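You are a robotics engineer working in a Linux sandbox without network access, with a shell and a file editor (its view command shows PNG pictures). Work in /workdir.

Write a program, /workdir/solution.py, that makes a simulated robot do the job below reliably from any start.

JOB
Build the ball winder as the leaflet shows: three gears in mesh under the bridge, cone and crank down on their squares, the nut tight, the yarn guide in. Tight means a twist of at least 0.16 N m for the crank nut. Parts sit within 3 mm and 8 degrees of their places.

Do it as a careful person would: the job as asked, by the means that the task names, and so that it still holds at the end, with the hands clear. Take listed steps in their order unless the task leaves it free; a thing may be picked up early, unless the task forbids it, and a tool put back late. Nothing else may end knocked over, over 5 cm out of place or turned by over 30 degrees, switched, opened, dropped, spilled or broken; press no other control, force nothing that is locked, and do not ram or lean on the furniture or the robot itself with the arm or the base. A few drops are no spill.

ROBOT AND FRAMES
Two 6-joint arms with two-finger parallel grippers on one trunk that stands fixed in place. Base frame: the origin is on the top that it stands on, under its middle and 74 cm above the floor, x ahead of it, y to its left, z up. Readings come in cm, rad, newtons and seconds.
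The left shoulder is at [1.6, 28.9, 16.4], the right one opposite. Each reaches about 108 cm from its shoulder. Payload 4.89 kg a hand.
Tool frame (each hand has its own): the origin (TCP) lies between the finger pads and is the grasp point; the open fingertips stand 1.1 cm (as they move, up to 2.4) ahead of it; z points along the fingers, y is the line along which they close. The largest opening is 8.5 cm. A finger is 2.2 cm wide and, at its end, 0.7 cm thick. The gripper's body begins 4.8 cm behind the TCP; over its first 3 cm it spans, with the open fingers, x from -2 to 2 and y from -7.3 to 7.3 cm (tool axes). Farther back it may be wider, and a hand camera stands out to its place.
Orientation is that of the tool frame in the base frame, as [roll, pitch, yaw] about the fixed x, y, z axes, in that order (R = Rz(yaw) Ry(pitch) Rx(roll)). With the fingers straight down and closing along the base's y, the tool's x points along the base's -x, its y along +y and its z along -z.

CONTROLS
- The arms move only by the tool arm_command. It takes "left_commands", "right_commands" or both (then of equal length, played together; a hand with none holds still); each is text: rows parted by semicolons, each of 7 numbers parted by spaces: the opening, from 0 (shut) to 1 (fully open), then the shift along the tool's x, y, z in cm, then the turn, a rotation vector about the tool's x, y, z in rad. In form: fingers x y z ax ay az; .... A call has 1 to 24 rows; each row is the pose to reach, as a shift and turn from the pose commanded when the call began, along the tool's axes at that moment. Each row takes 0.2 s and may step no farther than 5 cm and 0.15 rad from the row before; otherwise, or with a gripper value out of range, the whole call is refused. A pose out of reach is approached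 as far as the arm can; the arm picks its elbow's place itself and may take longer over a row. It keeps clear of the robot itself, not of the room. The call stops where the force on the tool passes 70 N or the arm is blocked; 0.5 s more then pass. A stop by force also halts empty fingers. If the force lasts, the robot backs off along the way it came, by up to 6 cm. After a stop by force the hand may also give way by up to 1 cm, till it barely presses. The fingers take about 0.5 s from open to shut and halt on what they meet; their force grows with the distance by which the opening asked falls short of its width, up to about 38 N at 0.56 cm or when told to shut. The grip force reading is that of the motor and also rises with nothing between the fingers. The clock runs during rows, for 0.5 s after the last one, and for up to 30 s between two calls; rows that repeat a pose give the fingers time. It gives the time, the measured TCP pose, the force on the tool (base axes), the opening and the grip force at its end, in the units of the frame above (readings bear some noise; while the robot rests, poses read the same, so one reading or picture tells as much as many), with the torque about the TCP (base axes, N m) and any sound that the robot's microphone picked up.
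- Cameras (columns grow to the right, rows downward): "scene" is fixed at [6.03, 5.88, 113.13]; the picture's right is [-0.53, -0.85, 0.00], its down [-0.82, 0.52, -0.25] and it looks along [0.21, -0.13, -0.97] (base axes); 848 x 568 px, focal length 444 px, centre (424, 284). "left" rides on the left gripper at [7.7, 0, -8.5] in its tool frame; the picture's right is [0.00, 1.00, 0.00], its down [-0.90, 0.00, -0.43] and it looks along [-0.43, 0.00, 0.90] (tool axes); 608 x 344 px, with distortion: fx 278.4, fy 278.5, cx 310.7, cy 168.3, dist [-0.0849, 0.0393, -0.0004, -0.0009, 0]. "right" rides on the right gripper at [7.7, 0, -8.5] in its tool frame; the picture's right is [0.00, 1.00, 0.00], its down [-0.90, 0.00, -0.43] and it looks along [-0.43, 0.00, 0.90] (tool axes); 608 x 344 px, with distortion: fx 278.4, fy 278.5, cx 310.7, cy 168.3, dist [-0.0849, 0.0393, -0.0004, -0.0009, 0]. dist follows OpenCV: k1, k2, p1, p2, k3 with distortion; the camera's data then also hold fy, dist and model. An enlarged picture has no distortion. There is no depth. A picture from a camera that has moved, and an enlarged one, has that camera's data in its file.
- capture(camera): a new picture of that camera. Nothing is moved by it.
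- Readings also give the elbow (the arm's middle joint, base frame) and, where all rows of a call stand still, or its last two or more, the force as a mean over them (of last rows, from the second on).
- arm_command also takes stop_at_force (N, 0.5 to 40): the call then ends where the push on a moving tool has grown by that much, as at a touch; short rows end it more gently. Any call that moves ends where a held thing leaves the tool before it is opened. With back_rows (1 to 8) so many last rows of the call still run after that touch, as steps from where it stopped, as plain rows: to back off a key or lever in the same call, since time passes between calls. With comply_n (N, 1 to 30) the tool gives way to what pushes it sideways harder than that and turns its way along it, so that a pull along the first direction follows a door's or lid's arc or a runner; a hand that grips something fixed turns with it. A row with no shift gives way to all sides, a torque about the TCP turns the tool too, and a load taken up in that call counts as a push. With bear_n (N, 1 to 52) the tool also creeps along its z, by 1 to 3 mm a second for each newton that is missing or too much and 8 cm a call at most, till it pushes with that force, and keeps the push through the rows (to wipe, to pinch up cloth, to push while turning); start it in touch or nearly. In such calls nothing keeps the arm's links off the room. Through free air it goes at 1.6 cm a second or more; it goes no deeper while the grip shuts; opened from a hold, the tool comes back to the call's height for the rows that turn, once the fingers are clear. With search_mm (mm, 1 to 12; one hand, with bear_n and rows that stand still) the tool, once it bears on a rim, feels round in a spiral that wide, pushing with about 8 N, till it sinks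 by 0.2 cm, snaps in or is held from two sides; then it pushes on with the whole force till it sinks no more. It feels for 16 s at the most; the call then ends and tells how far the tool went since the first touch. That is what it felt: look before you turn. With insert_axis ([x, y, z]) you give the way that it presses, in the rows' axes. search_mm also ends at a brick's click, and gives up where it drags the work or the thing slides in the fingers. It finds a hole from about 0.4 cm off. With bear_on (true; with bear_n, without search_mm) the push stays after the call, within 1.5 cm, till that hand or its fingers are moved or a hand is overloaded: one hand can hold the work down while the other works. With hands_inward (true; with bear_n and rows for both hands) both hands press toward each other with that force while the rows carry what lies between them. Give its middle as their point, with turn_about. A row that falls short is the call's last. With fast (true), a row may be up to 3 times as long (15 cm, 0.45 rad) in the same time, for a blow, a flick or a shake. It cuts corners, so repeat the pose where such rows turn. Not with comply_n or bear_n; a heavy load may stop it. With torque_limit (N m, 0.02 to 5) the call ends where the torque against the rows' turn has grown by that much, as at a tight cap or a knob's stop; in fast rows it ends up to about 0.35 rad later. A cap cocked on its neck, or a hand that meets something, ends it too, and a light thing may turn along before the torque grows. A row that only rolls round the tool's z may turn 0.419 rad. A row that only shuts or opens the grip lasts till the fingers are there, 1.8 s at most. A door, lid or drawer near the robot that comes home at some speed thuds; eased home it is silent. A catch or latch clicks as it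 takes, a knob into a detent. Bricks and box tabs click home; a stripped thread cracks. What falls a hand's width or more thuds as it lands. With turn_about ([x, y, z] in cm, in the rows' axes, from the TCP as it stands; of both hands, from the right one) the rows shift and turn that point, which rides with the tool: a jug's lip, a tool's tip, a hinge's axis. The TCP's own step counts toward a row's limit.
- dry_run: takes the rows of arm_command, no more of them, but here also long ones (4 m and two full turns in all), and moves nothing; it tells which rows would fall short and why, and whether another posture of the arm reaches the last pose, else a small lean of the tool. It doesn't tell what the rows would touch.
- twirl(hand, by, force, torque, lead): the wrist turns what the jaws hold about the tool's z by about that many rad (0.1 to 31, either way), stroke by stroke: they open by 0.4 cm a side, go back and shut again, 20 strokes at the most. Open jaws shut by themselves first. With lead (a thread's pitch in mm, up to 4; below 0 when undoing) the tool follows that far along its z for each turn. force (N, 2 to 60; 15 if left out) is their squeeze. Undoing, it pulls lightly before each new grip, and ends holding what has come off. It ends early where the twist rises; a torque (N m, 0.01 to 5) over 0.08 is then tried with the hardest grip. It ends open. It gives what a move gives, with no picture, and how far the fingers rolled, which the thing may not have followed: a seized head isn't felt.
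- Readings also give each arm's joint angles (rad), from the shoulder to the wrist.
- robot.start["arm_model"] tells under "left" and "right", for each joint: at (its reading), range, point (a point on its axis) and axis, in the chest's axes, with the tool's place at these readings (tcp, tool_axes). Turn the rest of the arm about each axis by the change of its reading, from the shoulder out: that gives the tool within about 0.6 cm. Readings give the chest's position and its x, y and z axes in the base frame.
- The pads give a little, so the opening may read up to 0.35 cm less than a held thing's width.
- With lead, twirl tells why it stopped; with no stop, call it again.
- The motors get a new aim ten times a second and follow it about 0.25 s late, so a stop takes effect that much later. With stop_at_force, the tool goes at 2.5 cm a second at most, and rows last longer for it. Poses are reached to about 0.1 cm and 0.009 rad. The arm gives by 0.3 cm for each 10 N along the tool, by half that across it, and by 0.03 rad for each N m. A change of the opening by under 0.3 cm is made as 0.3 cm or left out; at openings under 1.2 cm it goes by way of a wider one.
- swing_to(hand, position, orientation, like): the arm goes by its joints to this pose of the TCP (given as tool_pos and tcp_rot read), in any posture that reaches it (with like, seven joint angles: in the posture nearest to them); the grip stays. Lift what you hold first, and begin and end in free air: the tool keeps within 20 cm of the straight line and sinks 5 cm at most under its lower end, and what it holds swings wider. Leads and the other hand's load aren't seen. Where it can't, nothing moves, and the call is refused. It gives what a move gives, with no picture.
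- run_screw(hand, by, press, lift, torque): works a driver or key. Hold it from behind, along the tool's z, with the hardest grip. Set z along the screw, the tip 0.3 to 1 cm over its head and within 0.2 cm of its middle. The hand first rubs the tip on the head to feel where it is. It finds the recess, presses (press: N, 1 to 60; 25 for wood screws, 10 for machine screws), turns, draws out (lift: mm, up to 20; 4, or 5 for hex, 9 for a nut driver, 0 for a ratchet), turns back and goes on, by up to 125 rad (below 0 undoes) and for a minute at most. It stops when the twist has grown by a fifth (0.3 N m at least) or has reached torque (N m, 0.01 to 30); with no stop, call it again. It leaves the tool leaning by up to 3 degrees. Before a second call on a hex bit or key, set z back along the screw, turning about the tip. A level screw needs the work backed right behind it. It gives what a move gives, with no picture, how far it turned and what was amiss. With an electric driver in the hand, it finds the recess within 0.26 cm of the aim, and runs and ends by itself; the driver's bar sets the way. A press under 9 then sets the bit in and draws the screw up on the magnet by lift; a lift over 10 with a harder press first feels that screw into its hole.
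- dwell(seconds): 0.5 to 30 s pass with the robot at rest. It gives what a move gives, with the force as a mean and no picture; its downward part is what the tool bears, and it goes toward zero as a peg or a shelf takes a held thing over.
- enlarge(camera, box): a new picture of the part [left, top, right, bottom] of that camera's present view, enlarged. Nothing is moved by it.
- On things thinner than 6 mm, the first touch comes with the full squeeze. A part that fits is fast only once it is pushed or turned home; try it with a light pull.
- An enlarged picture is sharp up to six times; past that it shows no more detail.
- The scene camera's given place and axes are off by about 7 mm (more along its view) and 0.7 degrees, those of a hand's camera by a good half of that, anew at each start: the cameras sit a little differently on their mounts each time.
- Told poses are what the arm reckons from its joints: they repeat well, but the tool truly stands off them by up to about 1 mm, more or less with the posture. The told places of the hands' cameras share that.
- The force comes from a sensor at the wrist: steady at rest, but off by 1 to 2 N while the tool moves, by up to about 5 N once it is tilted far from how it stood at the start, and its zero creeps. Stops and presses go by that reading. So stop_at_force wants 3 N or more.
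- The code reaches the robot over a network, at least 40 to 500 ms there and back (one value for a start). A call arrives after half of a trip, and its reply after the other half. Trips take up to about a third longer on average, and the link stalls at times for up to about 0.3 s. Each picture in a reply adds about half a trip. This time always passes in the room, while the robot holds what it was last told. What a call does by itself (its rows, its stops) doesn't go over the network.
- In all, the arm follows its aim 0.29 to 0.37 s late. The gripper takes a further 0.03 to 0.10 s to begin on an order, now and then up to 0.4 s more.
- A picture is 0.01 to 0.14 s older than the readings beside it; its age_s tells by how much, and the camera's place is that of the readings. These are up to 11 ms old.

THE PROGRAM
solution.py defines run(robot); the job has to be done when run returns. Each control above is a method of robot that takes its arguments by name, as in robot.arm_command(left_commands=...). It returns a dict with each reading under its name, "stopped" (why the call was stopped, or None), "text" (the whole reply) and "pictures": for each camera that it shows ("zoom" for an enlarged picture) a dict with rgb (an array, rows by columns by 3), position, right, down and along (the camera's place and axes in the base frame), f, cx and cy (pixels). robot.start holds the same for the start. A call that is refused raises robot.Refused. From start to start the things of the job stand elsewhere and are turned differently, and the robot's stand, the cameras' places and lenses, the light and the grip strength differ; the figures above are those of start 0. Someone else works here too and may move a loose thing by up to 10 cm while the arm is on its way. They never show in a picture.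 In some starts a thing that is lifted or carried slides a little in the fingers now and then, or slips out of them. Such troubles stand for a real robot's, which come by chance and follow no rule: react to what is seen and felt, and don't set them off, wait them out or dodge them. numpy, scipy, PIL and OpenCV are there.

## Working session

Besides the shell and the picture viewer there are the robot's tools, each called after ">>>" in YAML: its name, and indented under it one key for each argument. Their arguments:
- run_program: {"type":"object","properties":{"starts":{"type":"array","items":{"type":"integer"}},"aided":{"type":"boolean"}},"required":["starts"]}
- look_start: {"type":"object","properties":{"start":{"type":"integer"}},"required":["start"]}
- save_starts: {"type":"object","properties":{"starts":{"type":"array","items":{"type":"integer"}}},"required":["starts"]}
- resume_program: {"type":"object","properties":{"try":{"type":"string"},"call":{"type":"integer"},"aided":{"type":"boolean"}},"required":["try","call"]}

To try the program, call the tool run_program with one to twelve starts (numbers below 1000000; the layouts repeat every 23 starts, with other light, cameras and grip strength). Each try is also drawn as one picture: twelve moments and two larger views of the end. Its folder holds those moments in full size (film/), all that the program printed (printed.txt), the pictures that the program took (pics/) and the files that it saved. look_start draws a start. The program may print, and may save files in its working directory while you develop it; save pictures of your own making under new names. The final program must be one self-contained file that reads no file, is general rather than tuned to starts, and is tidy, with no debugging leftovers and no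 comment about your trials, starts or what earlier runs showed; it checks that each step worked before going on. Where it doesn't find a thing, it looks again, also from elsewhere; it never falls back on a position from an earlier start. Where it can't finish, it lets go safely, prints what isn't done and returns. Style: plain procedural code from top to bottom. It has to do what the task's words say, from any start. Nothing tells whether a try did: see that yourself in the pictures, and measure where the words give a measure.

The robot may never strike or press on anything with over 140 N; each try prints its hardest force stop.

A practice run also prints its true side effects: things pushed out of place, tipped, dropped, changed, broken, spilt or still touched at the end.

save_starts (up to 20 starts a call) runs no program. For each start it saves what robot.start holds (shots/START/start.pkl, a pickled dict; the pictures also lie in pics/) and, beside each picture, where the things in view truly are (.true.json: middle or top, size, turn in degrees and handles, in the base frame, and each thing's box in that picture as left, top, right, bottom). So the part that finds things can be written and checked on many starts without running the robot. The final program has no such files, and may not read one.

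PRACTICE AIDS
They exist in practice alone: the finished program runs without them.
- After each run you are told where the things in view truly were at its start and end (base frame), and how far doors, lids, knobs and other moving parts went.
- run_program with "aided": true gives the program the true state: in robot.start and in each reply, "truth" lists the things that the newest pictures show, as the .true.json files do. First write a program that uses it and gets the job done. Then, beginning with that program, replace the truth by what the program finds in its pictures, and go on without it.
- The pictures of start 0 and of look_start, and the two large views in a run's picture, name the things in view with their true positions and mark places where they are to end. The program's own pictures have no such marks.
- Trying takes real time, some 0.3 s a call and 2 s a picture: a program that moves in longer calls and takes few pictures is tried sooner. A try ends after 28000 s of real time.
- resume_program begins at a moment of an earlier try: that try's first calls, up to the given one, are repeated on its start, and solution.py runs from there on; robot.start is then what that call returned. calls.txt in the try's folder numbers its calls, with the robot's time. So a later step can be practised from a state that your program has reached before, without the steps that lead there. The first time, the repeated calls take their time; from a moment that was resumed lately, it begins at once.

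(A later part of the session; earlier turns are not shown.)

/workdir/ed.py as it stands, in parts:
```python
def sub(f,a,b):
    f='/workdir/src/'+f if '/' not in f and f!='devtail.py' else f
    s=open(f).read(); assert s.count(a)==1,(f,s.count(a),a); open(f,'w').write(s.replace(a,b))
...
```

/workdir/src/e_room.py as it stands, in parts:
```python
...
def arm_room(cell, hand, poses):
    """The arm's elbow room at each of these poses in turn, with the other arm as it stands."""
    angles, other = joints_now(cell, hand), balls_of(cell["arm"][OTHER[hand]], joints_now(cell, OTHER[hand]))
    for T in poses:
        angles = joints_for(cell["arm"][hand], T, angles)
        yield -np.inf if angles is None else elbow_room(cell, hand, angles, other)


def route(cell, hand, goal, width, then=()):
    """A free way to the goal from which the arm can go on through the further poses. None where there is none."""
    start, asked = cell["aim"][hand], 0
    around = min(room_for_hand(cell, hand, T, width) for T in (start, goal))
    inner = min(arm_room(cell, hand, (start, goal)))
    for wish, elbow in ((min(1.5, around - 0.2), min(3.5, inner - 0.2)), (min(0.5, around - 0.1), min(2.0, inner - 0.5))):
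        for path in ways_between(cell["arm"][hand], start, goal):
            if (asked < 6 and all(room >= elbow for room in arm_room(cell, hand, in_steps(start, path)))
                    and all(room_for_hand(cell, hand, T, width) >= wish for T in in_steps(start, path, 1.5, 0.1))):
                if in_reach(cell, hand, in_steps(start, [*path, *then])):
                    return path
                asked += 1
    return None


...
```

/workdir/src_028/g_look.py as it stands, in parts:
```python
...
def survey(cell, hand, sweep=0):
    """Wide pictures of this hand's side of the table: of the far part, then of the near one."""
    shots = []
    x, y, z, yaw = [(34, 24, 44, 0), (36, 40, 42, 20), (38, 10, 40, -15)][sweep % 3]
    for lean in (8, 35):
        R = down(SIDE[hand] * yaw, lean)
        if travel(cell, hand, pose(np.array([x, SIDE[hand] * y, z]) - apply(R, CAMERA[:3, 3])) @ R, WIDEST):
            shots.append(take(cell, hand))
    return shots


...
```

```bash
cd /workdir && cat src/i_hold.py src/j_fit.py src/k_run.py devtail.py devdrop.py ev.sh dr.sh t30.py t28.py
```

```text
def close_in(cell, name, shots):
    """Bring a hand over the part and look once more from there. Gives the plan to follow, or None."""
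    for _ in range(3):
        old = cell["at"][name]
        plan = next((plan for plan in islice(plans_for(cell, name), 25)
                     if travel(cell, plan["hand"], plan["ready"], plan["wide"], [old @ plan["pose"]])), None)
        if plan is None:
            return None
        shots = [*shots[-2:], take(cell, plan["hand"], name, old, 1.5)]
        others = sight_blocks(cell, shots, name)
        support, T = refined(name, old, shots[-1:], others)
        if support < 1.2 * SUPPORT[name]:
            support, T = max((support, T), locate(cell, name, shots[-1:], old), key=lambda fit: fit[0])
        if support < SUPPORT[name]:
            return None
        # Pictures from several ways give the depth better, as long as their told places agree.
        joint = refined(name, T, shots, others)[1]
        cell["at"][name] = joint if edge_support(SHAPES[name], joint, shots[-1:], others) > 0.9 * support else T
        change = to_vector(inv(old) @ cell["at"][name])
        if np.linalg.norm(change[:3]) < 0.5 and np.linalg.norm(change[3:]) < 0.1:
            return plan
    return None


def held_at(cell, hand):
    return tool_pose(cell, hand) @ cell["held"][hand][1]


def holds(cell, hand, plan):
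    return abs(cell["now"][hand + "_width"] - plan["width"]) < 0.5


def lift(cell, name, plan):
    """Raise the held part straight up until it is off whatever it sat on. Tells whether it is still held."""
    hand = plan["hand"]
    shape, T, least = SHAPES[name], held_at(cell, hand), 2.0 if name == "guide" else 1.5
    under = [(SHAPES[other], U) for other, U in cell["at"].items()
             if other != "board" and gap_between(shape, T, SHAPES[other], U) < 0.1]
    if under:
        clear = (z for z in np.arange(least, 9, 0.5) if all(gap_between(shape, shift(0, 0, z) @ T, *u) > 0.5 for u in under))
        slide(cell, hand, next(clear, 9), 25)
    else:
        move(cell, hand, [shift(0, 0, least + 1) @ cell["aim"][hand]], length=0.8)
    return holds(cell, hand, plan) or lose(cell, hand)


def take_hold(cell, name, plan):
    """Bring the fingers round the part and close them. Tells whether it is between them."""
    hand, tool = plan["hand"], cell["at"][name] @ plan["pose"]
    cell["tried"].append(tool)
    move(cell, hand, [tool @ shift(0, 0, 1.5 - BACK)], plan["opening"])
    if move(cell, hand, [tool], length=0.5, stop_at_force=8):
        move(cell, hand, [tool], 0.0)
        if holds(cell, hand, plan):
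            cell["held"][hand] = (name, inv(plan["pose"]))
            del cell["at"][name]
            return True
    let_go(cell, hand, plan["opening"])
    return False


def lose(cell, hand):
    """The part has slipped. If the fingers still pinch it, they set it down on the spot; else it has fallen a little
    back along their way. There it is to be looked for."""
    move(cell, hand, [cell["aim"][hand]], 0.0)
    name, T, width = cell["held"][hand][0], held_at(cell, hand), cell["now"][hand + "_width"]
    back = (cell["tried"][-1] - cell["aim"][hand])[:3, 3] * (1, 1, 0)
    spot = apply(T, SHAPES[name]["middle"]) + unit(back) * min(4.0, np.linalg.norm(back))
    cell["at"][name], cell["lost"] = resting(cell, name, spot, T), True
    del cell["held"][hand]
    if width > 0.4:
        move(cell, hand, [shift(0, 0, 2 - cell["aim"][hand][2, 3]) @ cell["aim"][hand]], length=0.4, stop_at_force=5)
        move(cell, hand, [cell["aim"][hand]], width + 1.5)
    move(cell, hand, [shift(0, 0, 7) @ cell["aim"][hand]], length=1.5)
    return False


def let_go(cell, hand, opening):
    """Open the fingers and draw the hand back."""
    if hand in cell["held"]:
        cell["at"][cell["held"][hand][0]] = held_at(cell, hand)
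        del cell["held"][hand]
    move(cell, hand, [cell["aim"][hand]], opening)
    move(cell, hand, [cell["aim"][hand] @ shift(0, 0, -BACK)], length=1.5)


def check_grip(cell, hand):
    """See how the part sits in the fingers, where it may have slid or swung. Tells whether it was seen there."""
    name, grip = cell["held"][hand]
    shot = take(cell, hand, name, held_at(cell, hand), 1.5)
    tool = shot["tool"]
    support, T = refined(name, tool @ grip, [shot], (), (0.15, 0.1, 0.05))
    if support < 1.5 * SUPPORT[name]:
        pads = tool @ shift(0, 0, 1.5)
        guesses = [pads @ turn((0, 1, 0), swing) @ inv(pads) @ tool @ grip for swing in range(-40, 41, 4)]
        for _, U in best_matches(SHAPES[name], guesses, shot, 2.0, 0.1, ways=tool[:3, [0, 2]].T)[:3]:
            support, T = max((support, T), refined(name, U, [shot], (), (0.15, 0.1, 0.05)), key=lambda fit: fit[0])
    if support > SUPPORT[name]:
        cell["held"][hand] = (name, inv(tool) @ T)
    return support > SUPPORT[name]


def put_down(cell, name, plan):
    """Set the held part on a free piece of the board."""
    hand = plan["hand"]
    check_grip(cell, hand)
    grasp = dict(plan, pose=inv(cell["held"][hand][1]))
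    for _, T in places_for(cell, hand, name, grasp, rests(cell, name, grasp, free_spot(cell, hand, name))):
        if travel(cell, hand, shift(0, 0, 2) @ T @ grasp["pose"], then=[T @ grasp["pose"]]) or not holds(cell, hand, plan):
            break
    if not holds(cell, hand, plan):
        return lose(cell, hand)
    low = apply(held_at(cell, hand), SHAPES[name]["corners"])[:, 2].min()
    move(cell, hand, [shift(0, 0, -low - 0.5) @ cell["aim"][hand]], length=0.25, stop_at_force=5)
    let_go(cell, hand, plan["width"] + 1.2)


# ---------------------------------------------------------------- fitting the parts

# How far above its seat each part is still clear of what it goes onto.
ENTRY = dict(large=6.1, idler=2.4, small=4.6, bridge=3.5, crank=2.5, nut=0.45, cone=1.2, guide=1.45)


def nearest_seat(cell, name, T):
    if name in ("nut", "cone"):
        seat = seats(cell, name)[0][1]
        return seat @ spin(heading(inv(seat) @ T))
    return min((seat for _, seat in seats(cell, name)), key=lambda seat: abs(heading(inv(seat) @ T)))


def slide(cell, hand, rise, force):
    """Go straight up or down slowly, giving way to the sides. Tells whether nothing stopped the hand."""
    calls = int(np.ceil(abs(rise) / 3.5))
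    for _ in range(calls):
        move(cell, hand, [shift(0, 0, rise / calls) @ cell["aim"][hand]], length=0.15, comply_n=2, stop_at_force=force)
        if cell["now"]["stopped"]:
            return False
    return True


def height_over(cell, hand, seat):
    return held_at(cell, hand)[2, 3] - seat[2, 3]


def lower_onto(cell, hand, name, seat):
    """Set the held part right above its seat and lower it until it is stopped. Gives its height over the seat."""
    above = shift(0, 0, ENTRY[name] + 0.5) @ seat @ inv(cell["held"][hand][1])
    move(cell, hand, [shift(0, 0, above[2, 3] - cell["aim"][hand][2, 3]) @ cell["aim"][hand], above], length=0.5)
    slide(cell, hand, -height_over(cell, hand, seat) - 0.25, dict(nut=5, cone=10).get(name, 18))
    return height_over(cell, hand, seat)


def find_square(cell, hand, seat):
    """Try the cone on its square at one turn after another until it sinks. Tells whether it did.

    Its hole can't be seen, but the nearer the right turn, the deeper it sits in the chamfer."""
    ways, way, tried, heights = np.arange(-45, 45), 0, [], []
    while len(tried) < 14 and cell["now"][hand + "_width"] > 1:
        tried.append(way)
        heights.append(lower_onto(cell, hand, "cone", seat @ spin(way)))
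        if heights[-1] < 0.8:
            return True
        off = np.abs(wrap(ways[:, None] - np.array(tried), 90))
        way = ways[np.argmin(np.var(heights - 0.008 * np.minimum(off, 35), axis=1) + (off.min(1) < 3))]
    return False


def push_home(cell, hand, name, seat):
    """From above its seat, bring the held part down on it, feeling round if it sticks. Tells whether it went home."""
    if name != "cone":
        lower_onto(cell, hand, name, seat)
    elif not find_square(cell, hand, seat):
        return False
    if height_over(cell, hand, seat) > 0.25:
        axis = (-cell["aim"][hand][2, :3]).round(4).tolist()
        move(cell, hand, [cell["aim"][hand]] * 2, bear_n=25 if name == "guide" else 12, search_mm=3, insert_axis=axis)
        slide(cell, hand, -max(0, height_over(cell, hand, seat)) - 0.25, 18)
    return height_over(cell, hand, seat) < 0.25


def fit_part(cell, name, plan):
    """Carry the held part to its seat and push it home. Tells whether it got there."""
    hand, hover = plan["hand"], shift(0, 0, ENTRY[name] + 1.2)
    for _ in range(4):
        grasp = dict(plan, pose=inv(cell["held"][hand][1]))
        places = islice(places_for(cell, hand, name, grasp, seats(cell, name)), 5)
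        if not any(travel(cell, hand, hover @ T @ grasp["pose"], then=[T @ grasp["pose"]]) or not holds(cell, hand, plan)
                   for _, T in places):
            return False
        if not holds(cell, hand, plan):
            return lose(cell, hand)
        if not follow_base(cell, [take(cell, hand)]) or not check_grip(cell, hand):
            return False
        seat = nearest_seat(cell, name, held_at(cell, hand))
        off = to_vector(inv(hover @ seat) @ held_at(cell, hand))
        if np.linalg.norm(off[:3]) > 1.0 or np.linalg.norm(off[3:]) > 0.1:
            continue
        home = push_home(cell, hand, name, seat)
        if not holds(cell, hand, plan):
            return lose(cell, hand)
        if home:
            return True
        slide(cell, hand, (hover @ seat)[2, 3] - held_at(cell, hand)[2, 3], 25)
    return False


def twist_on_nut(cell, hand):
    """Turn the nut on with the hardest grip and give the twist that it then holds against, in N m."""
    move(cell, hand, [cell["aim"][hand]], 0.0)
    twists = []
    for _ in range(6):
        move(cell, hand, [cell["aim"][hand] @ spin(part) for part in (2, 4, 4, 4)])
        twists.append(-tool_pose(cell, hand)[:3, 2] @ cell["now"][hand + "_moment"])
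    move(cell, hand, [cell["aim"][hand]], 4.1)
    return np.mean(sorted(twists)[-3:])


def follow_crank(cell, shots):
    """See where the crank stands now, since the nut may have dragged it round."""
    others, ways = sight_blocks(cell, shots, "crank"), [cell["at"]["crank"] @ spin(way) for way in range(0, 360, 2)]
    cell["at"]["crank"] = max(ways, key=lambda T: edge_evidence(SHAPES["crank"], T, shots, others))


def tighten(cell, hand):
    """Run the nut down its thread from where the hand has set it, and make it tight. Tells whether it is."""
    grip = cell["held"][hand][1]
    if held_at(cell, hand)[2, 3] > THREAD_START - 0.2:
        nut, start, angle = held_at(cell, hand), cell["aim"][hand], np.degrees(min(3.0, 2.9 - joints_now(cell, hand)[5]))
        goals = [nut @ spin(-part) @ inv(nut) @ start for part in np.linspace(0, angle, max(5, int(angle / 7.5) + 2))[1:]]
        move(cell, hand, goals, bear_n=5, comply_n=2)
    cell["at"]["nut"] = held_at(cell, hand)
    del cell["held"][hand]
    twist = 0.0
    for turns in (2.5, 2.5, 2.0, 1.0, 1.0, 1.0):
        before = cell["at"]["nut"][2, 3]
        reply = cell["robot"].twirl(hand=hand, by=2 * np.pi * turns, lead=10 * PITCH, torque=0.21)
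        cell["width"][hand] = take_reply(cell, hand, reply)[hand + "_width"]
        nut = tool_pose(cell, hand) @ grip
        shots = [take(cell, hand, "nut", nut, 1.5)]
        support, cell["at"]["nut"] = refined("nut", nut, shots, sight_blocks(cell, shots, "nut"))
        if support < SUPPORT["nut"] or tilt_of(cell["at"]["nut"]) > 6:
            break
        if reply["stopped"] or cell["at"]["nut"][2, 3] < THREAD_END + 0.15 or before - cell["at"]["nut"][2, 3] < 0.03:
            twist = twist_on_nut(cell, hand)
            if twist > 1.2 * TIGHT:
                break
    return twist > TIGHT


def is_seated(cell, name, slack=0.35):
    """Whether the part is on its seat, give or take the slack in height."""
    T = cell["at"][name]
    seat = nearest_seat(cell, name, T) @ shift(0, 0, THREAD_END - THREAD_START if name == "nut" else 0)
    off = np.abs(to_vector(inv(seat) @ T))
    turned = name != "large" and off[5] > np.radians(9)
    return off[:2].max() < 0.27 and off[2] < slack and np.linalg.norm(off[3:5]) < np.radians(7) and not turned


def sits_right(cell, hand, name):
    """Look at the part just let go of, and tell whether it is on its seat."""
    move(cell, hand, [cell["aim"][hand] @ shift(0, 0, -2)], WIDEST)
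    wide = [take(cell, hand)]
    follow_base(cell, wide)
    if name == "nut":
        follow_crank(cell, wide)
    shots = [take(cell, hand, name, cell["at"][name])]
    support, cell["at"][name] = refined(name, cell["at"][name], shots, sight_blocks(cell, shots, name))
    return support > SUPPORT[name] and is_seated(cell, name)


def do_step(cell, name):
    """Find the part, take it (anew from the board, where the first grip won't do) and fit it."""
    for _ in range(14):
        shots = look_for(cell, name)
        if shots is None:
            return False
        plan = close_in(cell, name, shots)
        if name != "nut" and is_seated(cell, name):
            return True
        on_thread = name == "nut" and is_seated(cell, name, 1.0)
        if plan is None or not take_hold(cell, name, plan):
            continue
        hand = plan["hand"]
        if on_thread or (lift(cell, name, plan) and plan["direct"] and fit_part(cell, name, plan)):
            firm = name != "nut" or tighten(cell, hand)
            let_go(cell, hand, plan["width"] + (1.3 if name == "nut" else 0.9))
            if sits_right(cell, hand, name) and firm:
                return True
        elif hand in cell["held"]:
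            put_down(cell, name, plan)
    return False


# ---------------------------------------------------------------- the job

def new_cell(robot):
    """All that the program knows: readings, where things are, what the hands hold, and which steps are done."""
    cell = dict(robot=robot, now=robot.start, moved=False, lost=False, at={}, held={}, done=[], tried=[],
                arm={hand: read_arm(robot.start, hand) for hand in HANDS},
                mount={hand: np.eye(4) for hand in HANDS}, width={hand: WIDEST for hand in HANDS})
    cell["aim"], cell["furniture"] = {hand: tool_pose(cell, hand) for hand in HANDS}, furniture(cell)
    cell["parked"] = {hand: balls_of(arm, joints_for(arm, parking(hand))) for hand, arm in cell["arm"].items()}
    return cell


def find_things(cell):
    """Look over the table, measure the winder's base and the cameras, and note where the parts seem to lie."""
    for hand in HANDS:
        move(cell, hand, [shift(0, 0, max(0, 35 - cell["aim"][hand][2, 3])) @ cell["aim"][hand]])
    for sweep in range(4):
        cell["at"] = {}
        wide = [shot for hand in HANDS for shot in survey(cell, hand, sweep)]
        places = [T for merit, T in sightings(cell, "base", wide) if merit > 0.1]
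        if places:
            cell["at"]["base"] = places[0]
            cell["at"]["board"] = find_board(cell, wide)
            cell["furniture"] = furniture(cell)
            if all(calibrate(cell, hand) for hand in HANDS[::-1]):
                break
    else:
        return False
    for shot in wide:
        shot["pose"] = shot["told"] @ cell["mount"][shot["hand"]]
    board = fit_edges(SHAPES["board"], cell["at"]["board"], wide, (0.8, 0.4), FLAT, cell["furniture"][1:])
    cell["at"].update(board=board, guide=board @ shift(*STAND, 1.3) @ spin(90), bridge=board @ shift(*RESTS, 1.7))
    for name in ("large", "idler", "small", "cone", "nut", "crank"):
        for _, T in sightings(cell, name, wide)[:1]:
            cell["at"][name] = T
    return True


def run(robot):
    cell = new_cell(robot)
    for name in STEPS if find_things(cell) else ():
        if not do_step(cell, name):
            break
        cell["done"].append(name)
    for hand in HANDS:
        park(cell, hand)
    missing = [name for name in STEPS if name not in cell["done"]]
    print("Not done: " + ", ".join(missing) if missing else "The winder is built.")




# ---- development only
import pickle, time as _time, traceback as _tb
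_LOG, _NOTES, _PICS = [], [], []
np.set_printoptions(suppress=True, linewidth=170, precision=2)
_DEPTH = [0]
def _say(*a):
    _NOTES.append("  " * _DEPTH[0] + " ".join(str(x) for x in a))
    if globals().get("_ECHO"): print(_NOTES[-1], flush=True)
def _p(T):
    return "(%.2f %.2f %.2f h%.1f t%.1f)" % (*T[:3, 3], heading(T) if T[2, 2] > 0 else heading(T @ turn((0, 1, 0), 180)), tilt_of(T) if T[2, 2] > -0.3 else 180 - tilt_of(T))
def _f(x):
    if isinstance(x, np.ndarray) and x.shape == (4, 4): return _p(x)
    if isinstance(x, dict):
        if "robot" in x: return ""
        if "rgb" in x: return "pic%s" % x.get("n")
        if "ready" in x and "direct" in x: return "plan[%s direct=%s cost=%.1f w=%.1f/%.1f G=%s]" % (x["hand"], x["direct"], x["cost"], x["opening"], x["wide"], _p(x["pose"]))
        return "{}"
    if isinstance(x, (list, tuple)): return "[" + " ".join(_f(y) for y in x[:4]) + "]" if not (len(x) and isinstance(x[0], np.ndarray) and x[0].shape[1:] == (4,) and x[0].shape != (4, 4)) else ""
    if isinstance(x, (float, np.floating)): return "%.2f" % x
    return str(x)
class _Rec:
    def __init__(s, robot):
        s.r = robot; s.start = robot.start; s.Refused = robot.Refused; s.n = 0; s.t = 0
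        _LOG.append(("start", {}, dict(robot.start)))
    def __getattr__(s, name):
        f = getattr(s.r, name)
        def call(**kw):
            s.n += 1
            try:
                out = f(**kw)
            except s.Refused as e:
                _LOG.append((name, kw, ("refused", str(e)))); _say("REFUSED", name, e); raise
            _LOG.append((name, kw, dict(out))); s.t = out.get("time", s.t)
            h = "left" if "left_commands" in kw or kw.get("hand") == "left" else "right"
            if name == "dry_run":
                if "short" in out["text"]: _say("dry:", out["text"][:150].replace("\n", " "))
            elif name in ("twirl", "arm_command") and (out.get("stopped") or len(kw) > 1):
                _say("#%d t=%.0f %s %s" % (s.n, s.t, name, {k: v for k, v in kw.items() if "commands" not in k}), out[h + "_tool_pos"], "F", out[h + "_ft_force"], "M", out[h + "_moment"], "w", out[h + "_width"], "|", (out.get("stopped") or "").replace("stopped in ", "")[:75],
                     [l for l in out["text"].split("\n") if not l.startswith(("left", "right", "time", "chest")) and "stopped" not in l])
            return out
        return call
def _trace(name, after=None, nest=True):
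    f = globals().get(name)
    if f is None: return
    def g(*a, **k):
        args = " ".join(_f(x) for x in a)
        if nest: _say(">", name, args, "#%d t=%.0f" % (_R[0].n, _R[0].t))
        _DEPTH[0] += nest; t = _time.process_time()
        try: out = f(*a, **k)
        finally: _DEPTH[0] -= nest
        t = _time.process_time() - t
        _say("<" if nest else "=", name, "" if nest else args, "->", _f(out), after(out, *a) if after else "", "(%.0fs)" % t if t > 3 else "")
        return out
    globals()[name] = g
_take = take
def take(cell, hand, *a, **k):
    s = _take(cell, hand, *a, **k); s["n"] = len(_PICS)
    _PICS.append(dict(call=_R[0].n, shot={k: v for k, v in s.items() if k not in ("lab", "rgb")}, at=dict(cell["at"]), held=dict(cell["held"]), done=list(cell["done"]), mount=dict(cell["mount"]), what=a[:1]))
    return s
for _n in ("do_step", "look_for", "close_in", "take_hold", "lift", "fit_part", "put_down", "sits_right", "tighten", "lose", "push_home", "twist_on_nut"): _trace(_n)
for _n in ("locate", "find_board"): _trace(_n, nest=False)
_trace("calibrate", lambda o, c, h: "%s base %s" % (to_vector(c["mount"][h]).round(4).tolist(), _p(c["at"]["base"])), False)
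_trace("follow_base", lambda o, c, s: "%s sup %.2f" % (_p(c["at"]["base"]), edge_support(SHAPES["base"], c["at"]["base"], s, sight_blocks(c, s, "base"))), False)
_trace("sightings", nest=False)
_trace("follow_crank", lambda o, c, s: _p(c["at"]["crank"]), False)
for _n in ("search_near", "confirm"): _trace(_n)
_trace("is_seated", lambda o, c, n, *a: "off %s" % (to_vector(inv(nearest_seat(c, n, c["at"][n])) @ c["at"][n]) * (1, 1, 1, 57, 57, 57)).round(2), False)
_lsq = least_squares
def least_squares(*a, **k):
    out = _lsq(*a, **k); _say("cal rms %.2f" % np.sqrt(np.mean(out.fun ** 2)), ["%.2f" % edge_support(SHAPES["base"], k["args"][0] if 0 else shift(*out.x[6:8]) @ k["args"][0] @ spin(out.x[8]), [dict(s[0], pose=s[0]["told"] @ from_vector(out.x))]) for s in k["args"][1]]); return out
_refined = refined
def refined(name, T, shots, *a, **k):
    out = _refined(name, T, shots, *a, **k)
    if _tb.extract_stack()[-2].name not in ("locate", "calibrate"):
        _say("refined", name, _f(shots), "%.2f" % out[0], _p(out[1]), "by", (apply(out[1], SHAPES[name]["middle"]) - apply(T, SHAPES[name]["middle"])), np.degrees(to_vector(out[1] @ inv(T))[3:]))
    return out
_run = run
_R = []
def run(robot):
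    t0 = _time.process_time(); _R.append(_Rec(robot))
    if "_ST" in globals(): _LOG[0] = ("start", {}, dict(_ST["start"], **_ST["now"]))
    try:
        _run(_R[0])
    except Exception:
        _say(_tb.format_exc()); print(_tb.format_exc()[-400:])
    finally:
        print("cpu %.0f s, pictures %d" % (_time.process_time() - t0, len(_PICS)))
        for e in _LOG:
            if isinstance(e[2], dict) and e[0] == "enlarge": e[2]["pictures"] = {"zoom": dict(e[2]["pictures"]["zoom"])}
        pickle.dump(_LOG, open("log.pkl", "wb")); pickle.dump(_PICS, open("shots.pkl", "wb")); open("notes.txt", "w").write("\n".join(_NOTES) + "\n")


# ---- development only: forced drops
_SALT, _CHANCE = 1, 0.6
_DROP = dict(armed=False, rng=None, count={})
_fit_part0, _move0, _do_step0 = fit_part, move, do_step
def fit_part(cell, name, plan):
    if _DROP["rng"] is None:
        _DROP["rng"] = np.random.default_rng([_SALT, int(cell["robot"].start["pictures"]["left"]["rgb"].sum())])
    _DROP["armed"] = _DROP["rng"].random() < _CHANCE and _DROP["count"].get(name, 0) < 2
    try: return _fit_part0(cell, name, plan)
    finally: _DROP["armed"] = False
def move(cell, hand, goals, width=None, length=4.6, **options):
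    if not (_DROP["armed"] and hand in cell["held"] and not options):
        return _move0(cell, hand, goals, width, length, **options)
    _DROP["armed"] = False; name = cell["held"][hand][0]; _DROP["count"][name] = _DROP["count"].get(name, 0) + 1
    steps = in_steps(cell["aim"][hand], goals, length)
    dist = np.cumsum([0.01 + np.linalg.norm(a[:2, 3] - b[:2, 3]) for a, b in zip([cell["aim"][hand]] + steps, steps)])
    k = int(np.searchsorted(dist, dist[-1] * min(0.9999, 1.1 * _DROP["rng"].random() ** 0.7)))
    if k > 12: _move0(cell, hand, steps[:k - 12], None, length); steps, k = steps[k - 12:], 12
    steps = (steps + [steps[-1]] * 5)[:k + 4]
    rows = as_rows(cell["aim"][hand], steps)[1:]
    w = cell["now"][hand + "_width"] + 1.5
    text = ";".join(as_commands(hand, [r], 0.0 if i < max(0, k - 1) else w)[hand + "_commands"] for i, r in enumerate(rows))
    take_reply(cell, hand, cell["robot"].arm_command(**{hand + "_commands": text}))
    _move0(cell, hand, [cell["aim"][hand]], 0.0)
    cell["robot"].dwell(seconds=1.5)
    _say("DROP", name, "from", steps[k][:3, 3], "truth", _true(cell, name, hand))
    cell["now"] = dict(cell["now"], stopped="dev drop")
    return False
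def do_step(cell, name):
    try: ok = _do_step0(cell, name)
    except Exception:
        _say(_tb.format_exc()); print(_tb.format_exc()[-200:]); ok = False
    if not ok:
        print("FAILED", name)
        if cell["held"]: return False
        if name in ("large", "idler", "small", "crank") or 1: cell["at"].setdefault(name, shift(0, 0, -50))
    return True

def _true(cell, name, hand="left"):
    full = dict(bridge="gear bridge", cone="winding cone", crank="winder crank", nut="crank nut", guide="yarn guide").get(name, name + " gear")
    for cam in (hand, "scene", OTHER[hand]):
        for t in cell["robot"].capture(camera=cam).get("truth") or []:
            if t["name"] == full: return "%s tilt %s yaw %s" % (t["centre"], t["tilt"], t["yaw"])
#!/bin/bash
# ev.sh RUN: events per start
for d in runs/$1_start*; do echo -n "${d#runs/}: "; grep -E "^> do_step|< put_down|< lose|take_hold  -> False|fit_part  -> False|push_home  -> False|sits_right  -> False|twist_on_nut  ->|close_in  -> None|look_for  -> None|= sightings.*pic[0-9][0-9]|Traceback|search_mm" $d/notes.txt | sed -E 's/^> do_step +([a-z]{2}).*/[\1]/; s/.*put_down.*/pd/; s/.*< lose.*/LOSE/; s/.*take_hold.*/TH!/; s/.*fit_part.*/FIT!/; s/.*push_home.*/PUSH!/; s/.*sits_right.*/SIT!/; s/.*twist_on_nut +-> ([-0-9.]+).*/\1/; s/.*close_in.*/CI!/; s/.*look_for.*/LF!/; s/.*= sightings.*/sv/; s/.*search_mm.*/srch/' | tr '\n' ' ' | sed -E 's/^(sv )*//; s/(\[..\] )+(\[..\] )/\2/g'; echo; done
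#!/bin/bash
# dr.sh RUN: drops and what followed
for d in runs/$1_start*; do echo -n "${d#runs/0}: "; grep -E "DROP|^< do_step|< put_down|take_hold  -> False|push_home  -> False|sits_right  -> False|close_in  -> None|look_for  -> None|= sightings.*pic[0-9][0-9]|Traceback|held thing left" $d/notes.txt | sed -E 's/ *DROP ([a-z]+) from \[ *([-0-9]+)[.0-9]* +([-0-9]+)[.0-9]* +([-0-9]+)[.0-9]* *\] truth (.*)/@   \1 (\2 \3 \4) \5 :/; s/ yaw [-0-9.]+//; s/^< do_step  -> True.*/ok/; s/^< do_step  -> False.*/FAIL/; s/.*put_down.*/pd/; s/.*take_hold.*/TH!/; s/.*push_home.*/PUSH!/; s/.*sits_right.*/SIT!/; s/.*close_in.*/CI!/; s/.*look_for.*/LF!/; s/.*= sightings.*/sv/; s/.*held thing left.*/slip/' | tr '\n' ' ' | sed -E 's/^(sv )*//; s/(ok )+/ok /g; s/,//g' | tr '@' '\n'; echo; done
import pickle,glob,sys,re
for run in sorted(r for pat in sys.argv[1:] for r in glob.glob('runs/%s_start*'%pat)):
    try: L=pickle.load(open(run+'/log.pkl','rb'))
    except Exception: continue
    last=None
    for i,(n,kw,o) in enumerate(L):
        if isinstance(o,dict) and 'text' in o and 'left_tool_pos' in o and n!='enlarge':
            m=re.search(r'hardest press[^\n]*',o['text']); m=m and m.group(0)
            if m and m!=last:
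                h='left' if 'left_commands' in kw or kw.get('hand')=='left' else 'right'
                prev=[e[2] for e in L[:i] if isinstance(e[2],dict) and 'left_tool_pos' in e[2]][-1]
                print(run,i,n,m,h,prev[h+'_tool_pos'],'->',o[h+'_tool_pos'],o[h+'_joint angles'],o['stopped']); last=m
from dev import *
for run in sorted(r for pat in sys.argv[1:] for r in glob.glob('runs/%s_start*'%pat)):
    L=pickle.load(open(run+'/log.pkl','rb')); T=truth_of(L)
    print(run[5:],' '.join('%s t%s z%.1f'%(n[:3],T[n]['tilt'],T[n]['centre'][2]) for n in STEPS if n in T))
```

```bash
cd /workdir && python3 - <<'E'
from ed import *
sub('src/g_look.py','(36, 40, 42, 20)','(38, 33, 42, 10)')
sub('src/e_room.py','''    inner = min(arm_room(cell, hand, (start, goal)))
''','''    inner, final = arm_room(cell, hand, (start, goal))
    if final < 1.5:
        return None
    inner = min(inner, final)
''')
E
./build.sh devtail.py; grep -n "def route" -A18 solution.py
```

```text
727:def route(cell, hand, goal, width, then=()):
728-    """A free way to the goal from which the arm can go on through the further poses. None where there is none."""
729-    start, asked = cell["aim"][hand], 0
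730-    around = min(room_for_hand(cell, hand, T, width) for T in (start, goal))
731-    inner, final = arm_room(cell, hand, (start, goal))
732-    if final < 1.5:
733-        return None
734-    inner = min(inner, final)
735-    for wish, elbow in ((min(1.5, around - 0.2), min(3.5, inner - 0.2)), (min(0.5, around - 0.1), min(2.0, inner - 0.5))):
736-        for path in ways_between(cell["arm"][hand], start, goal):
737-            if (asked < 6 and all(room >= elbow for room in arm_room(cell, hand, in_steps(start, path)))
738-                    and all(room_for_hand(cell, hand, T, width) >= wish for T in in_steps(start, path, 1.5, 0.1))):
739-                if in_reach(cell, hand, in_steps(start, [*path, *then])):
740-                    return path
741-                asked += 1
742-    return None
743-
744-
745-def travel(cell, hand, goal, width=None, then=()):
```

>>> run_program:
  starts: [81,82,83,84,85,86,87,88,89,90]
  aided: true

```text
start 81: the program ran to its end; ended at 729 s after 358 calls; force stops 0; side effects: none; picture: runs/030_start81/film.png
truly, at the start (base frame, cm): large gear middle [21.1, 37.8, 3.3], turned -163.0 degrees; idler gear middle [30.7, 35.6, 2.1], turned 104.0 degrees; small gear middle [35.9, 23.9, 3.3], turned 47.0 degrees; gear bridge middle [34.2, 2.1, 2.2], turned -90.0 degrees; winding cone middle [40.5, -16.9, 4.9], turned -99.0 degrees; winder crank middle [22.7, -41.0, 2.5], turned -175.0 degrees; yarn guide middle [28.7, -29.0, 6.5], turned -90.0 degrees; crank nut middle [24.2, -31.3, 1.9], turned -45.0 degrees; ball winder leaflet middle [58.5, 2.0, 13.3], turned -90.0 degrees
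truly, at the end (base frame, cm): large gear middle [22.5, 8.2, 4.7], turned -180.0 degrees; idler gear middle [22.6, 1.8, 3.5], turned 61.0 degrees; gear bridge middle [22.6, 3.8, 5.4], turned -89.0 degrees; winding cone middle [22.6, -2.4, 9.9], turned -107.0 degrees; winder crank middle [20.1, 8.2, 8.0], turned 180.0 degrees; yarn guide middle [22.7, -9.2, 7.7], turned 1.0 degrees; crank nut middle [22.5, 8.2, 8.1], turned -55.0 degrees
The winder is built.
cpu 88 s, pictures 75

start 82: the program ran to its end; ended at 733 s after 310 calls; force stops 0; side effects: none; picture: runs/030_start82/film.png
truly, at the start (base frame, cm): large gear middle [21.3, 25.0, 3.3], turned 175.0 degrees; idler gear middle [34.4, 30.8, 2.1], turned 71.0 degrees; small gear middle [36.6, 17.8, 3.3], turned -23.0 degrees; gear bridge middle [39.2, -3.0, 2.2], turned -90.0 degrees; winding cone middle [42.2, -24.9, 4.9], turned 146.0 degrees; winder crank middle [15.8, -27.2, 2.2], turned 47.0 degrees; yarn guide middle [33.7, -34.0, 6.5], turned -90.0 degrees; crank nut middle [22.8, -34.4, 1.9], turned -29.0 degrees; ball winder leaflet middle [63.0, -4.9, 13.3], turned -90.0 degrees; winder project board middle [35.7, -3.0, 1.4], turned -90.0 degrees; winder base middle [27.7, -3.0, 4.7], turned -90.0 degrees
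truly, at the end (base frame, cm): large gear middle [27.6, 3.2, 4.7], turned -180.0 degrees; idler gear middle [27.7, -3.2, 3.5], turned -20.0 degrees; gear bridge middle [27.6, -1.1, 5.4], turned -89.0 degrees; winding cone middle [27.7, -7.5, 9.9], turned 179.0 degrees; winder crank middle [25.2, 3.1, 8.0], turned -180.0 degrees; yarn guide middle [27.7, -14.2, 7.7], turned 0.0 degrees; crank nut middle [27.6, 3.2, 8.1], turned -11.0 degrees
The winder is built.
cpu 39 s, pictures 64

start 83: the program ran to its end; ended at 637 s after 335 calls; force stops 0; side effects: none; picture: runs/030_start83/film.png
truly, at the start (base frame, cm): large gear middle [17.9, 26.5, 3.3], turned -1.0 degrees; idler gear middle [30.8, 30.5, 2.1], turned 158.0 degrees; small gear middle [42.4, 6.1, 3.3], turned 171.0 degrees; gear bridge middle [34.2, 2.0, 2.2], turned -90.0 degrees; winding cone middle [34.6, -19.6, 4.9], turned -134.0 degrees; winder crank middle [11.4, -13.7, 2.7], turned 22.0 degrees; yarn guide middle [28.7, -29.0, 6.5], turned -90.0 degrees; ball winder leaflet middle [58.1, -0.5, 13.3], turned -90.0 degrees; winder project board middle [30.7, 2.0, 1.4], turned -90.0 degrees
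truly, at the end (base frame, cm): large gear middle [22.7, 8.2, 4.7], turned 0.0 degrees; idler gear middle [22.7, 1.8, 3.5], turned 100.0 degrees; small gear middle [22.7, -2.4, 4.7], turned 126.0 degrees; gear bridge middle [22.7, 3.8, 5.4], turned -90.0 degrees; winding cone middle [34.6, -19.6, 4.9], turned -134.0 degrees; winder crank middle [20.3, 8.2, 8.0], turned -180.0 degrees; yarn guide middle [28.7, -29.0, 6.5], turned -90.0 degrees; crank nut middle [18.3, -42.2, 1.4], turned -31.0 degrees; red jumper middle [13.3, -64.9, 2.8], its own corners (two of the hem, then the upper outer ends) [[14.2, -55.6, 0.5], [18.5, -76.1, 0.2], [12.2, -67.0, 0.1], [11.0, -65.7, 0.1]], the middle of its top edge [20.5, -67.4, 0.2], 15% lying open
Not done: nut, cone, guide
cpu 184 s, pictures 71

start 84: the program ran to its end; ended at 626 s after 303 calls; force stops 0; side effects: none; picture: runs/030_start84/film.png
truly, at the start (base frame, cm): large gear middle [20.6, 35.2, 3.3], turned -163.0 degrees; idler gear middle [36.5, 34.4, 2.1], turned -137.0 degrees; small gear middle [30.6, 18.9, 3.3], turned -162.0 degrees; gear bridge middle [34.2, 2.0, 2.2], turned -90.0 degrees; winding cone middle [35.5, -18.8, 4.9], turned -135.0 degrees; winder crank middle [18.7, -25.4, 3.6], turned -131.0 degrees; yarn guide middle [28.7, -29.0, 6.5], turned -90.0 degrees; crank nut middle [19.8, -34.9, 1.9], turned 35.0 degrees; ball winder leaflet middle [58.5, 2.0, 13.3], turned -90.0 degrees; winder project board middle [30.7, 2.0, 1.4], turned -90.0 degrees
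truly, at the end (base frame, cm): large gear middle [22.7, 8.2, 4.7], turned 180.0 degrees; idler gear middle [22.7, 1.9, 3.5], turned -180.0 degrees; gear bridge middle [22.7, 3.8, 5.4], turned -90.0 degrees; winding cone middle [22.7, -2.5, 9.9], turned -107.0 degrees; winder crank middle [20.3, 8.2, 8.0], turned 180.0 degrees; yarn guide middle [22.7, -9.2, 7.7], turned -180.0 degrees; crank nut middle [22.7, 8.2, 8.1], turned 79.0 degrees
The winder is built.
cpu 57 s, pictures 65

start 85: the program ran to its end; ended at 609 s after 299 calls; force stops 0; side effects: none; picture: runs/030_start85/film.png
truly, at the start (base frame, cm): large gear middle [17.8, 22.6, 3.0], turned -175.0 degrees; idler gear middle [38.6, 39.9, 2.1], turned -176.0 degrees; small gear middle [49.0, 2.0, 3.3], turned 119.0 degrees; gear bridge middle [39.2, 2.1, 2.2], turned -90.0 degrees; winding cone middle [43.3, -18.1, 4.9], turned 139.0 degrees; winder crank middle [15.6, -8.8, 2.2], turned -27.0 degrees; yarn guide middle [33.7, -29.0, 6.5], turned -90.0 degrees; crank nut middle [24.4, -14.1, 1.9], turned -70.0 degrees; ball winder leaflet middle [63.5, 2.0, 13.3], turned -90.0 degrees; winder project board middle [35.7, 2.0, 1.4], turned -90.0 degrees
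truly, at the end (base frame, cm): large gear middle [27.6, 8.2, 4.7], turned 180.0 degrees; idler gear middle [27.6, 1.8, 3.5], turned 80.0 degrees; small gear middle [27.7, -2.4, 4.7], turned 90.0 degrees; gear bridge middle [27.7, 3.9, 5.4], turned -90.0 degrees; winding cone middle [27.7, -2.4, 9.9], turned 180.0 degrees; winder crank middle [25.3, 8.2, 8.0], turned 180.0 degrees; yarn guide middle [27.7, -9.2, 7.7], turned 180.0 degrees; crank nut middle [27.6, 8.2, 8.1], turned -79.0 degrees
The winder is built.
cpu 61 s, pictures 63

start 86: the program ran to its end; ended at 646 s after 310 calls; force stops 0; side effects: none; picture: runs/030_start86/film.png
truly, at the start (base frame, cm): large gear middle [20.4, 33.7, 3.3], turned -139.0 degrees; idler gear middle [35.2, 27.0, 2.1], turned 98.0 degrees; small gear middle [31.9, 17.9, 3.3], turned -87.0 degrees; gear bridge middle [34.2, 2.0, 2.2], turned -90.0 degrees; winding cone middle [35.6, -20.1, 4.9], turned -152.0 degrees; winder crank middle [9.9, -20.1, 2.2], turned -67.0 degrees; yarn guide middle [28.7, -29.0, 6.5], turned -90.0 degrees; crank nut middle [25.9, -37.4, 1.9], turned 85.0 degrees; ball winder leaflet middle [58.5, 2.0, 13.3], turned -90.0 degrees; winder project board middle [30.7, 2.0, 1.4], turned -90.0 degrees; winder base middle [22.7, 2.0, 4.7], turned -90.0 degrees
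truly, at the end (base frame, cm): large gear middle [22.7, 8.2, 4.7], turned -180.0 degrees; idler gear middle [22.6, 1.8, 3.5], turned 20.0 degrees; gear bridge middle [22.7, 3.8, 5.4], turned -90.0 degrees; winding cone middle [22.6, -2.4, 9.9], turned -129.0 degrees; winder crank middle [20.3, 8.2, 8.0], turned -180.0 degrees; yarn guide middle [22.7, -9.2, 7.7], turned 0.0 degrees; crank nut middle [22.7, 8.2, 8.1], turned 79.0 degrees
The winder is built.
cpu 44 s, pictures 66

start 87: the program ran to its end; ended at 608 s after 304 calls; force stops 0; side effects: none; picture: runs/030_start87/film.png
truly, at the start (base frame, cm): large gear middle [28.3, 38.9, 3.3], turned -74.0 degrees; idler gear middle [43.0, 29.7, 2.1], turned -81.0 degrees; small gear middle [47.5, -2.6, 3.3], turned 27.0 degrees; gear bridge middle [39.2, 2.1, 2.2], turned -90.0 degrees; winding cone middle [42.5, -17.1, 4.9], turned -153.0 degrees; winder crank middle [28.1, -39.6, 3.1], turned 87.0 degrees; yarn guide middle [33.7, -29.0, 6.5], turned -90.0 degrees; crank nut middle [29.4, -27.2, 1.9], turned -104.0 degrees; ball winder leaflet middle [63.5, 2.0, 13.3], turned -90.0 degrees; winder project board middle [35.7, 2.0, 1.4], turned -90.0 degrees; winder base middle [27.7, 2.0, 4.7], turned -90.0 degrees
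truly, at the end (base frame, cm): large gear middle [27.6, 8.2, 4.7], turned -90.0 degrees; idler gear middle [27.6, 1.8, 3.5], turned -119.0 degrees; small gear middle [27.6, -2.5, 4.7], turned 51.0 degrees; gear bridge middle [27.6, 3.8, 5.4], turned -90.0 degrees; winding cone middle [27.6, -2.5, 9.9], turned -129.0 degrees; winder crank middle [25.2, 8.1, 8.0], turned -180.0 degrees; yarn guide middle [27.7, -9.2, 7.7], turned 1.0 degrees; crank nut middle [27.6, 8.2, 8.1], turned -80.0 degrees
The winder is built.
cpu 40 s, pictures 61

start 88: the program ran to its end; ended at 782 s after 333 calls; force stops 0; side effects: none; picture: runs/030_start88/film.png
truly, at the start (base frame, cm): large gear middle [20.7, 37.9, 3.3], turned -131.0 degrees; small gear middle [41.5, 13.1, 3.3], turned -95.0 degrees; gear bridge middle [34.2, 2.0, 2.2], turned -90.0 degrees; winding cone middle [35.0, -17.6, 4.9], turned -97.0 degrees; winder crank middle [20.0, -19.8, 3.4], turned 2.0 degrees; yarn guide middle [28.7, -29.0, 6.5], turned -90.0 degrees; crank nut middle [23.6, -28.3, 1.9], turned 56.0 degrees; ball winder leaflet middle [58.5, 2.0, 13.3], turned -90.0 degrees
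truly, at the end (base frame, cm): small gear middle [22.7, -2.4, 4.7], turned -163.0 degrees; gear bridge middle [22.6, 3.8, 5.4], turned -90.0 degrees; winding cone middle [22.7, -2.5, 9.9], turned -73.0 degrees; yarn guide middle [22.7, -9.2, 7.7], turned 0.0 degrees
The winder is built.
cpu 59 s, pictures 68

start 89: the program ran to its end; ended at 672 s after 348 calls; force stops 0; side effects: none; picture: runs/030_start89/film.png
truly, at the start (base frame, cm): large gear middle [22.5, 39.7, 3.3], turned -90.0 degrees; idler gear middle [38.4, 31.6, 2.1], turned -65.0 degrees; small gear middle [42.1, 12.0, 3.3], turned 170.0 degrees; gear bridge middle [34.2, 2.0, 2.2], turned -90.0 degrees; winding cone middle [29.8, -16.9, 4.9], turned 99.0 degrees; winder crank middle [12.9, 0.5, 2.7], turned 103.0 degrees; yarn guide middle [28.7, -29.0, 6.5], turned -90.0 degrees; crank nut middle [16.5, -34.1, 1.9], turned 158.0 degrees; ball winder leaflet middle [58.5, 2.0, 13.3], turned -90.0 degrees; winder project board middle [30.7, 2.0, 1.4], turned -90.0 degrees
truly, at the end (base frame, cm): large gear middle [22.6, 8.2, 4.7], turned -90.0 degrees; idler gear middle [22.6, 1.8, 3.5], turned -120.0 degrees; gear bridge middle [22.7, 3.9, 5.4], turned -90.0 degrees; winding cone middle [22.7, -2.4, 9.9], turned 127.0 degrees; winder crank middle [20.3, 8.2, 8.0], turned 180.0 degrees; yarn guide middle [22.7, -9.2, 7.7], turned 1.0 degrees; crank nut middle [22.6, 8.2, 8.1], turned -168.0 degrees
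The winder is built.
cpu 72 s, pictures 71

start 90: the program ran to its end; ended at 1091 s after 560 calls; force stops 0; side effects: none; picture: runs/030_start90/film.png
truly, at the start (base frame, cm): large gear middle [11.9, -4.3, 2.9], turned 83.0 degrees; small gear middle [33.4, 21.7, 3.3], turned -6.0 degrees; gear bridge middle [34.2, 2.1, 2.2], turned -90.0 degrees; winding cone middle [28.7, -19.0, 4.9], turned -90.0 degrees; yarn guide middle [28.7, -29.0, 6.5], turned -90.0 degrees; crank nut middle [24.7, -29.7, 1.9], turned 73.0 degrees; ball winder leaflet middle [58.5, 2.0, 13.3], turned -90.0 degrees; winder project board middle [30.7, 2.0, 1.4], turned -90.0 degrees
truly, at the end (base frame, cm): large gear middle [22.6, 8.2, 4.7], turned -89.0 degrees; idler gear middle [22.6, 1.8, 3.5], turned -40.0 degrees; gear bridge middle [22.6, 3.9, 5.4], turned -90.0 degrees; winding cone middle [22.6, -2.4, 9.9], turned -53.0 degrees; winder crank middle [20.2, 8.2, 8.0], turned -179.0 degrees; yarn guide middle [22.7, -9.2, 7.7], turned 1.0 degrees; crank nut middle [22.6, 8.2, 8.1], turned 55.0 degrees
The winder is built.
cpu 215 s, pictures 107
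```

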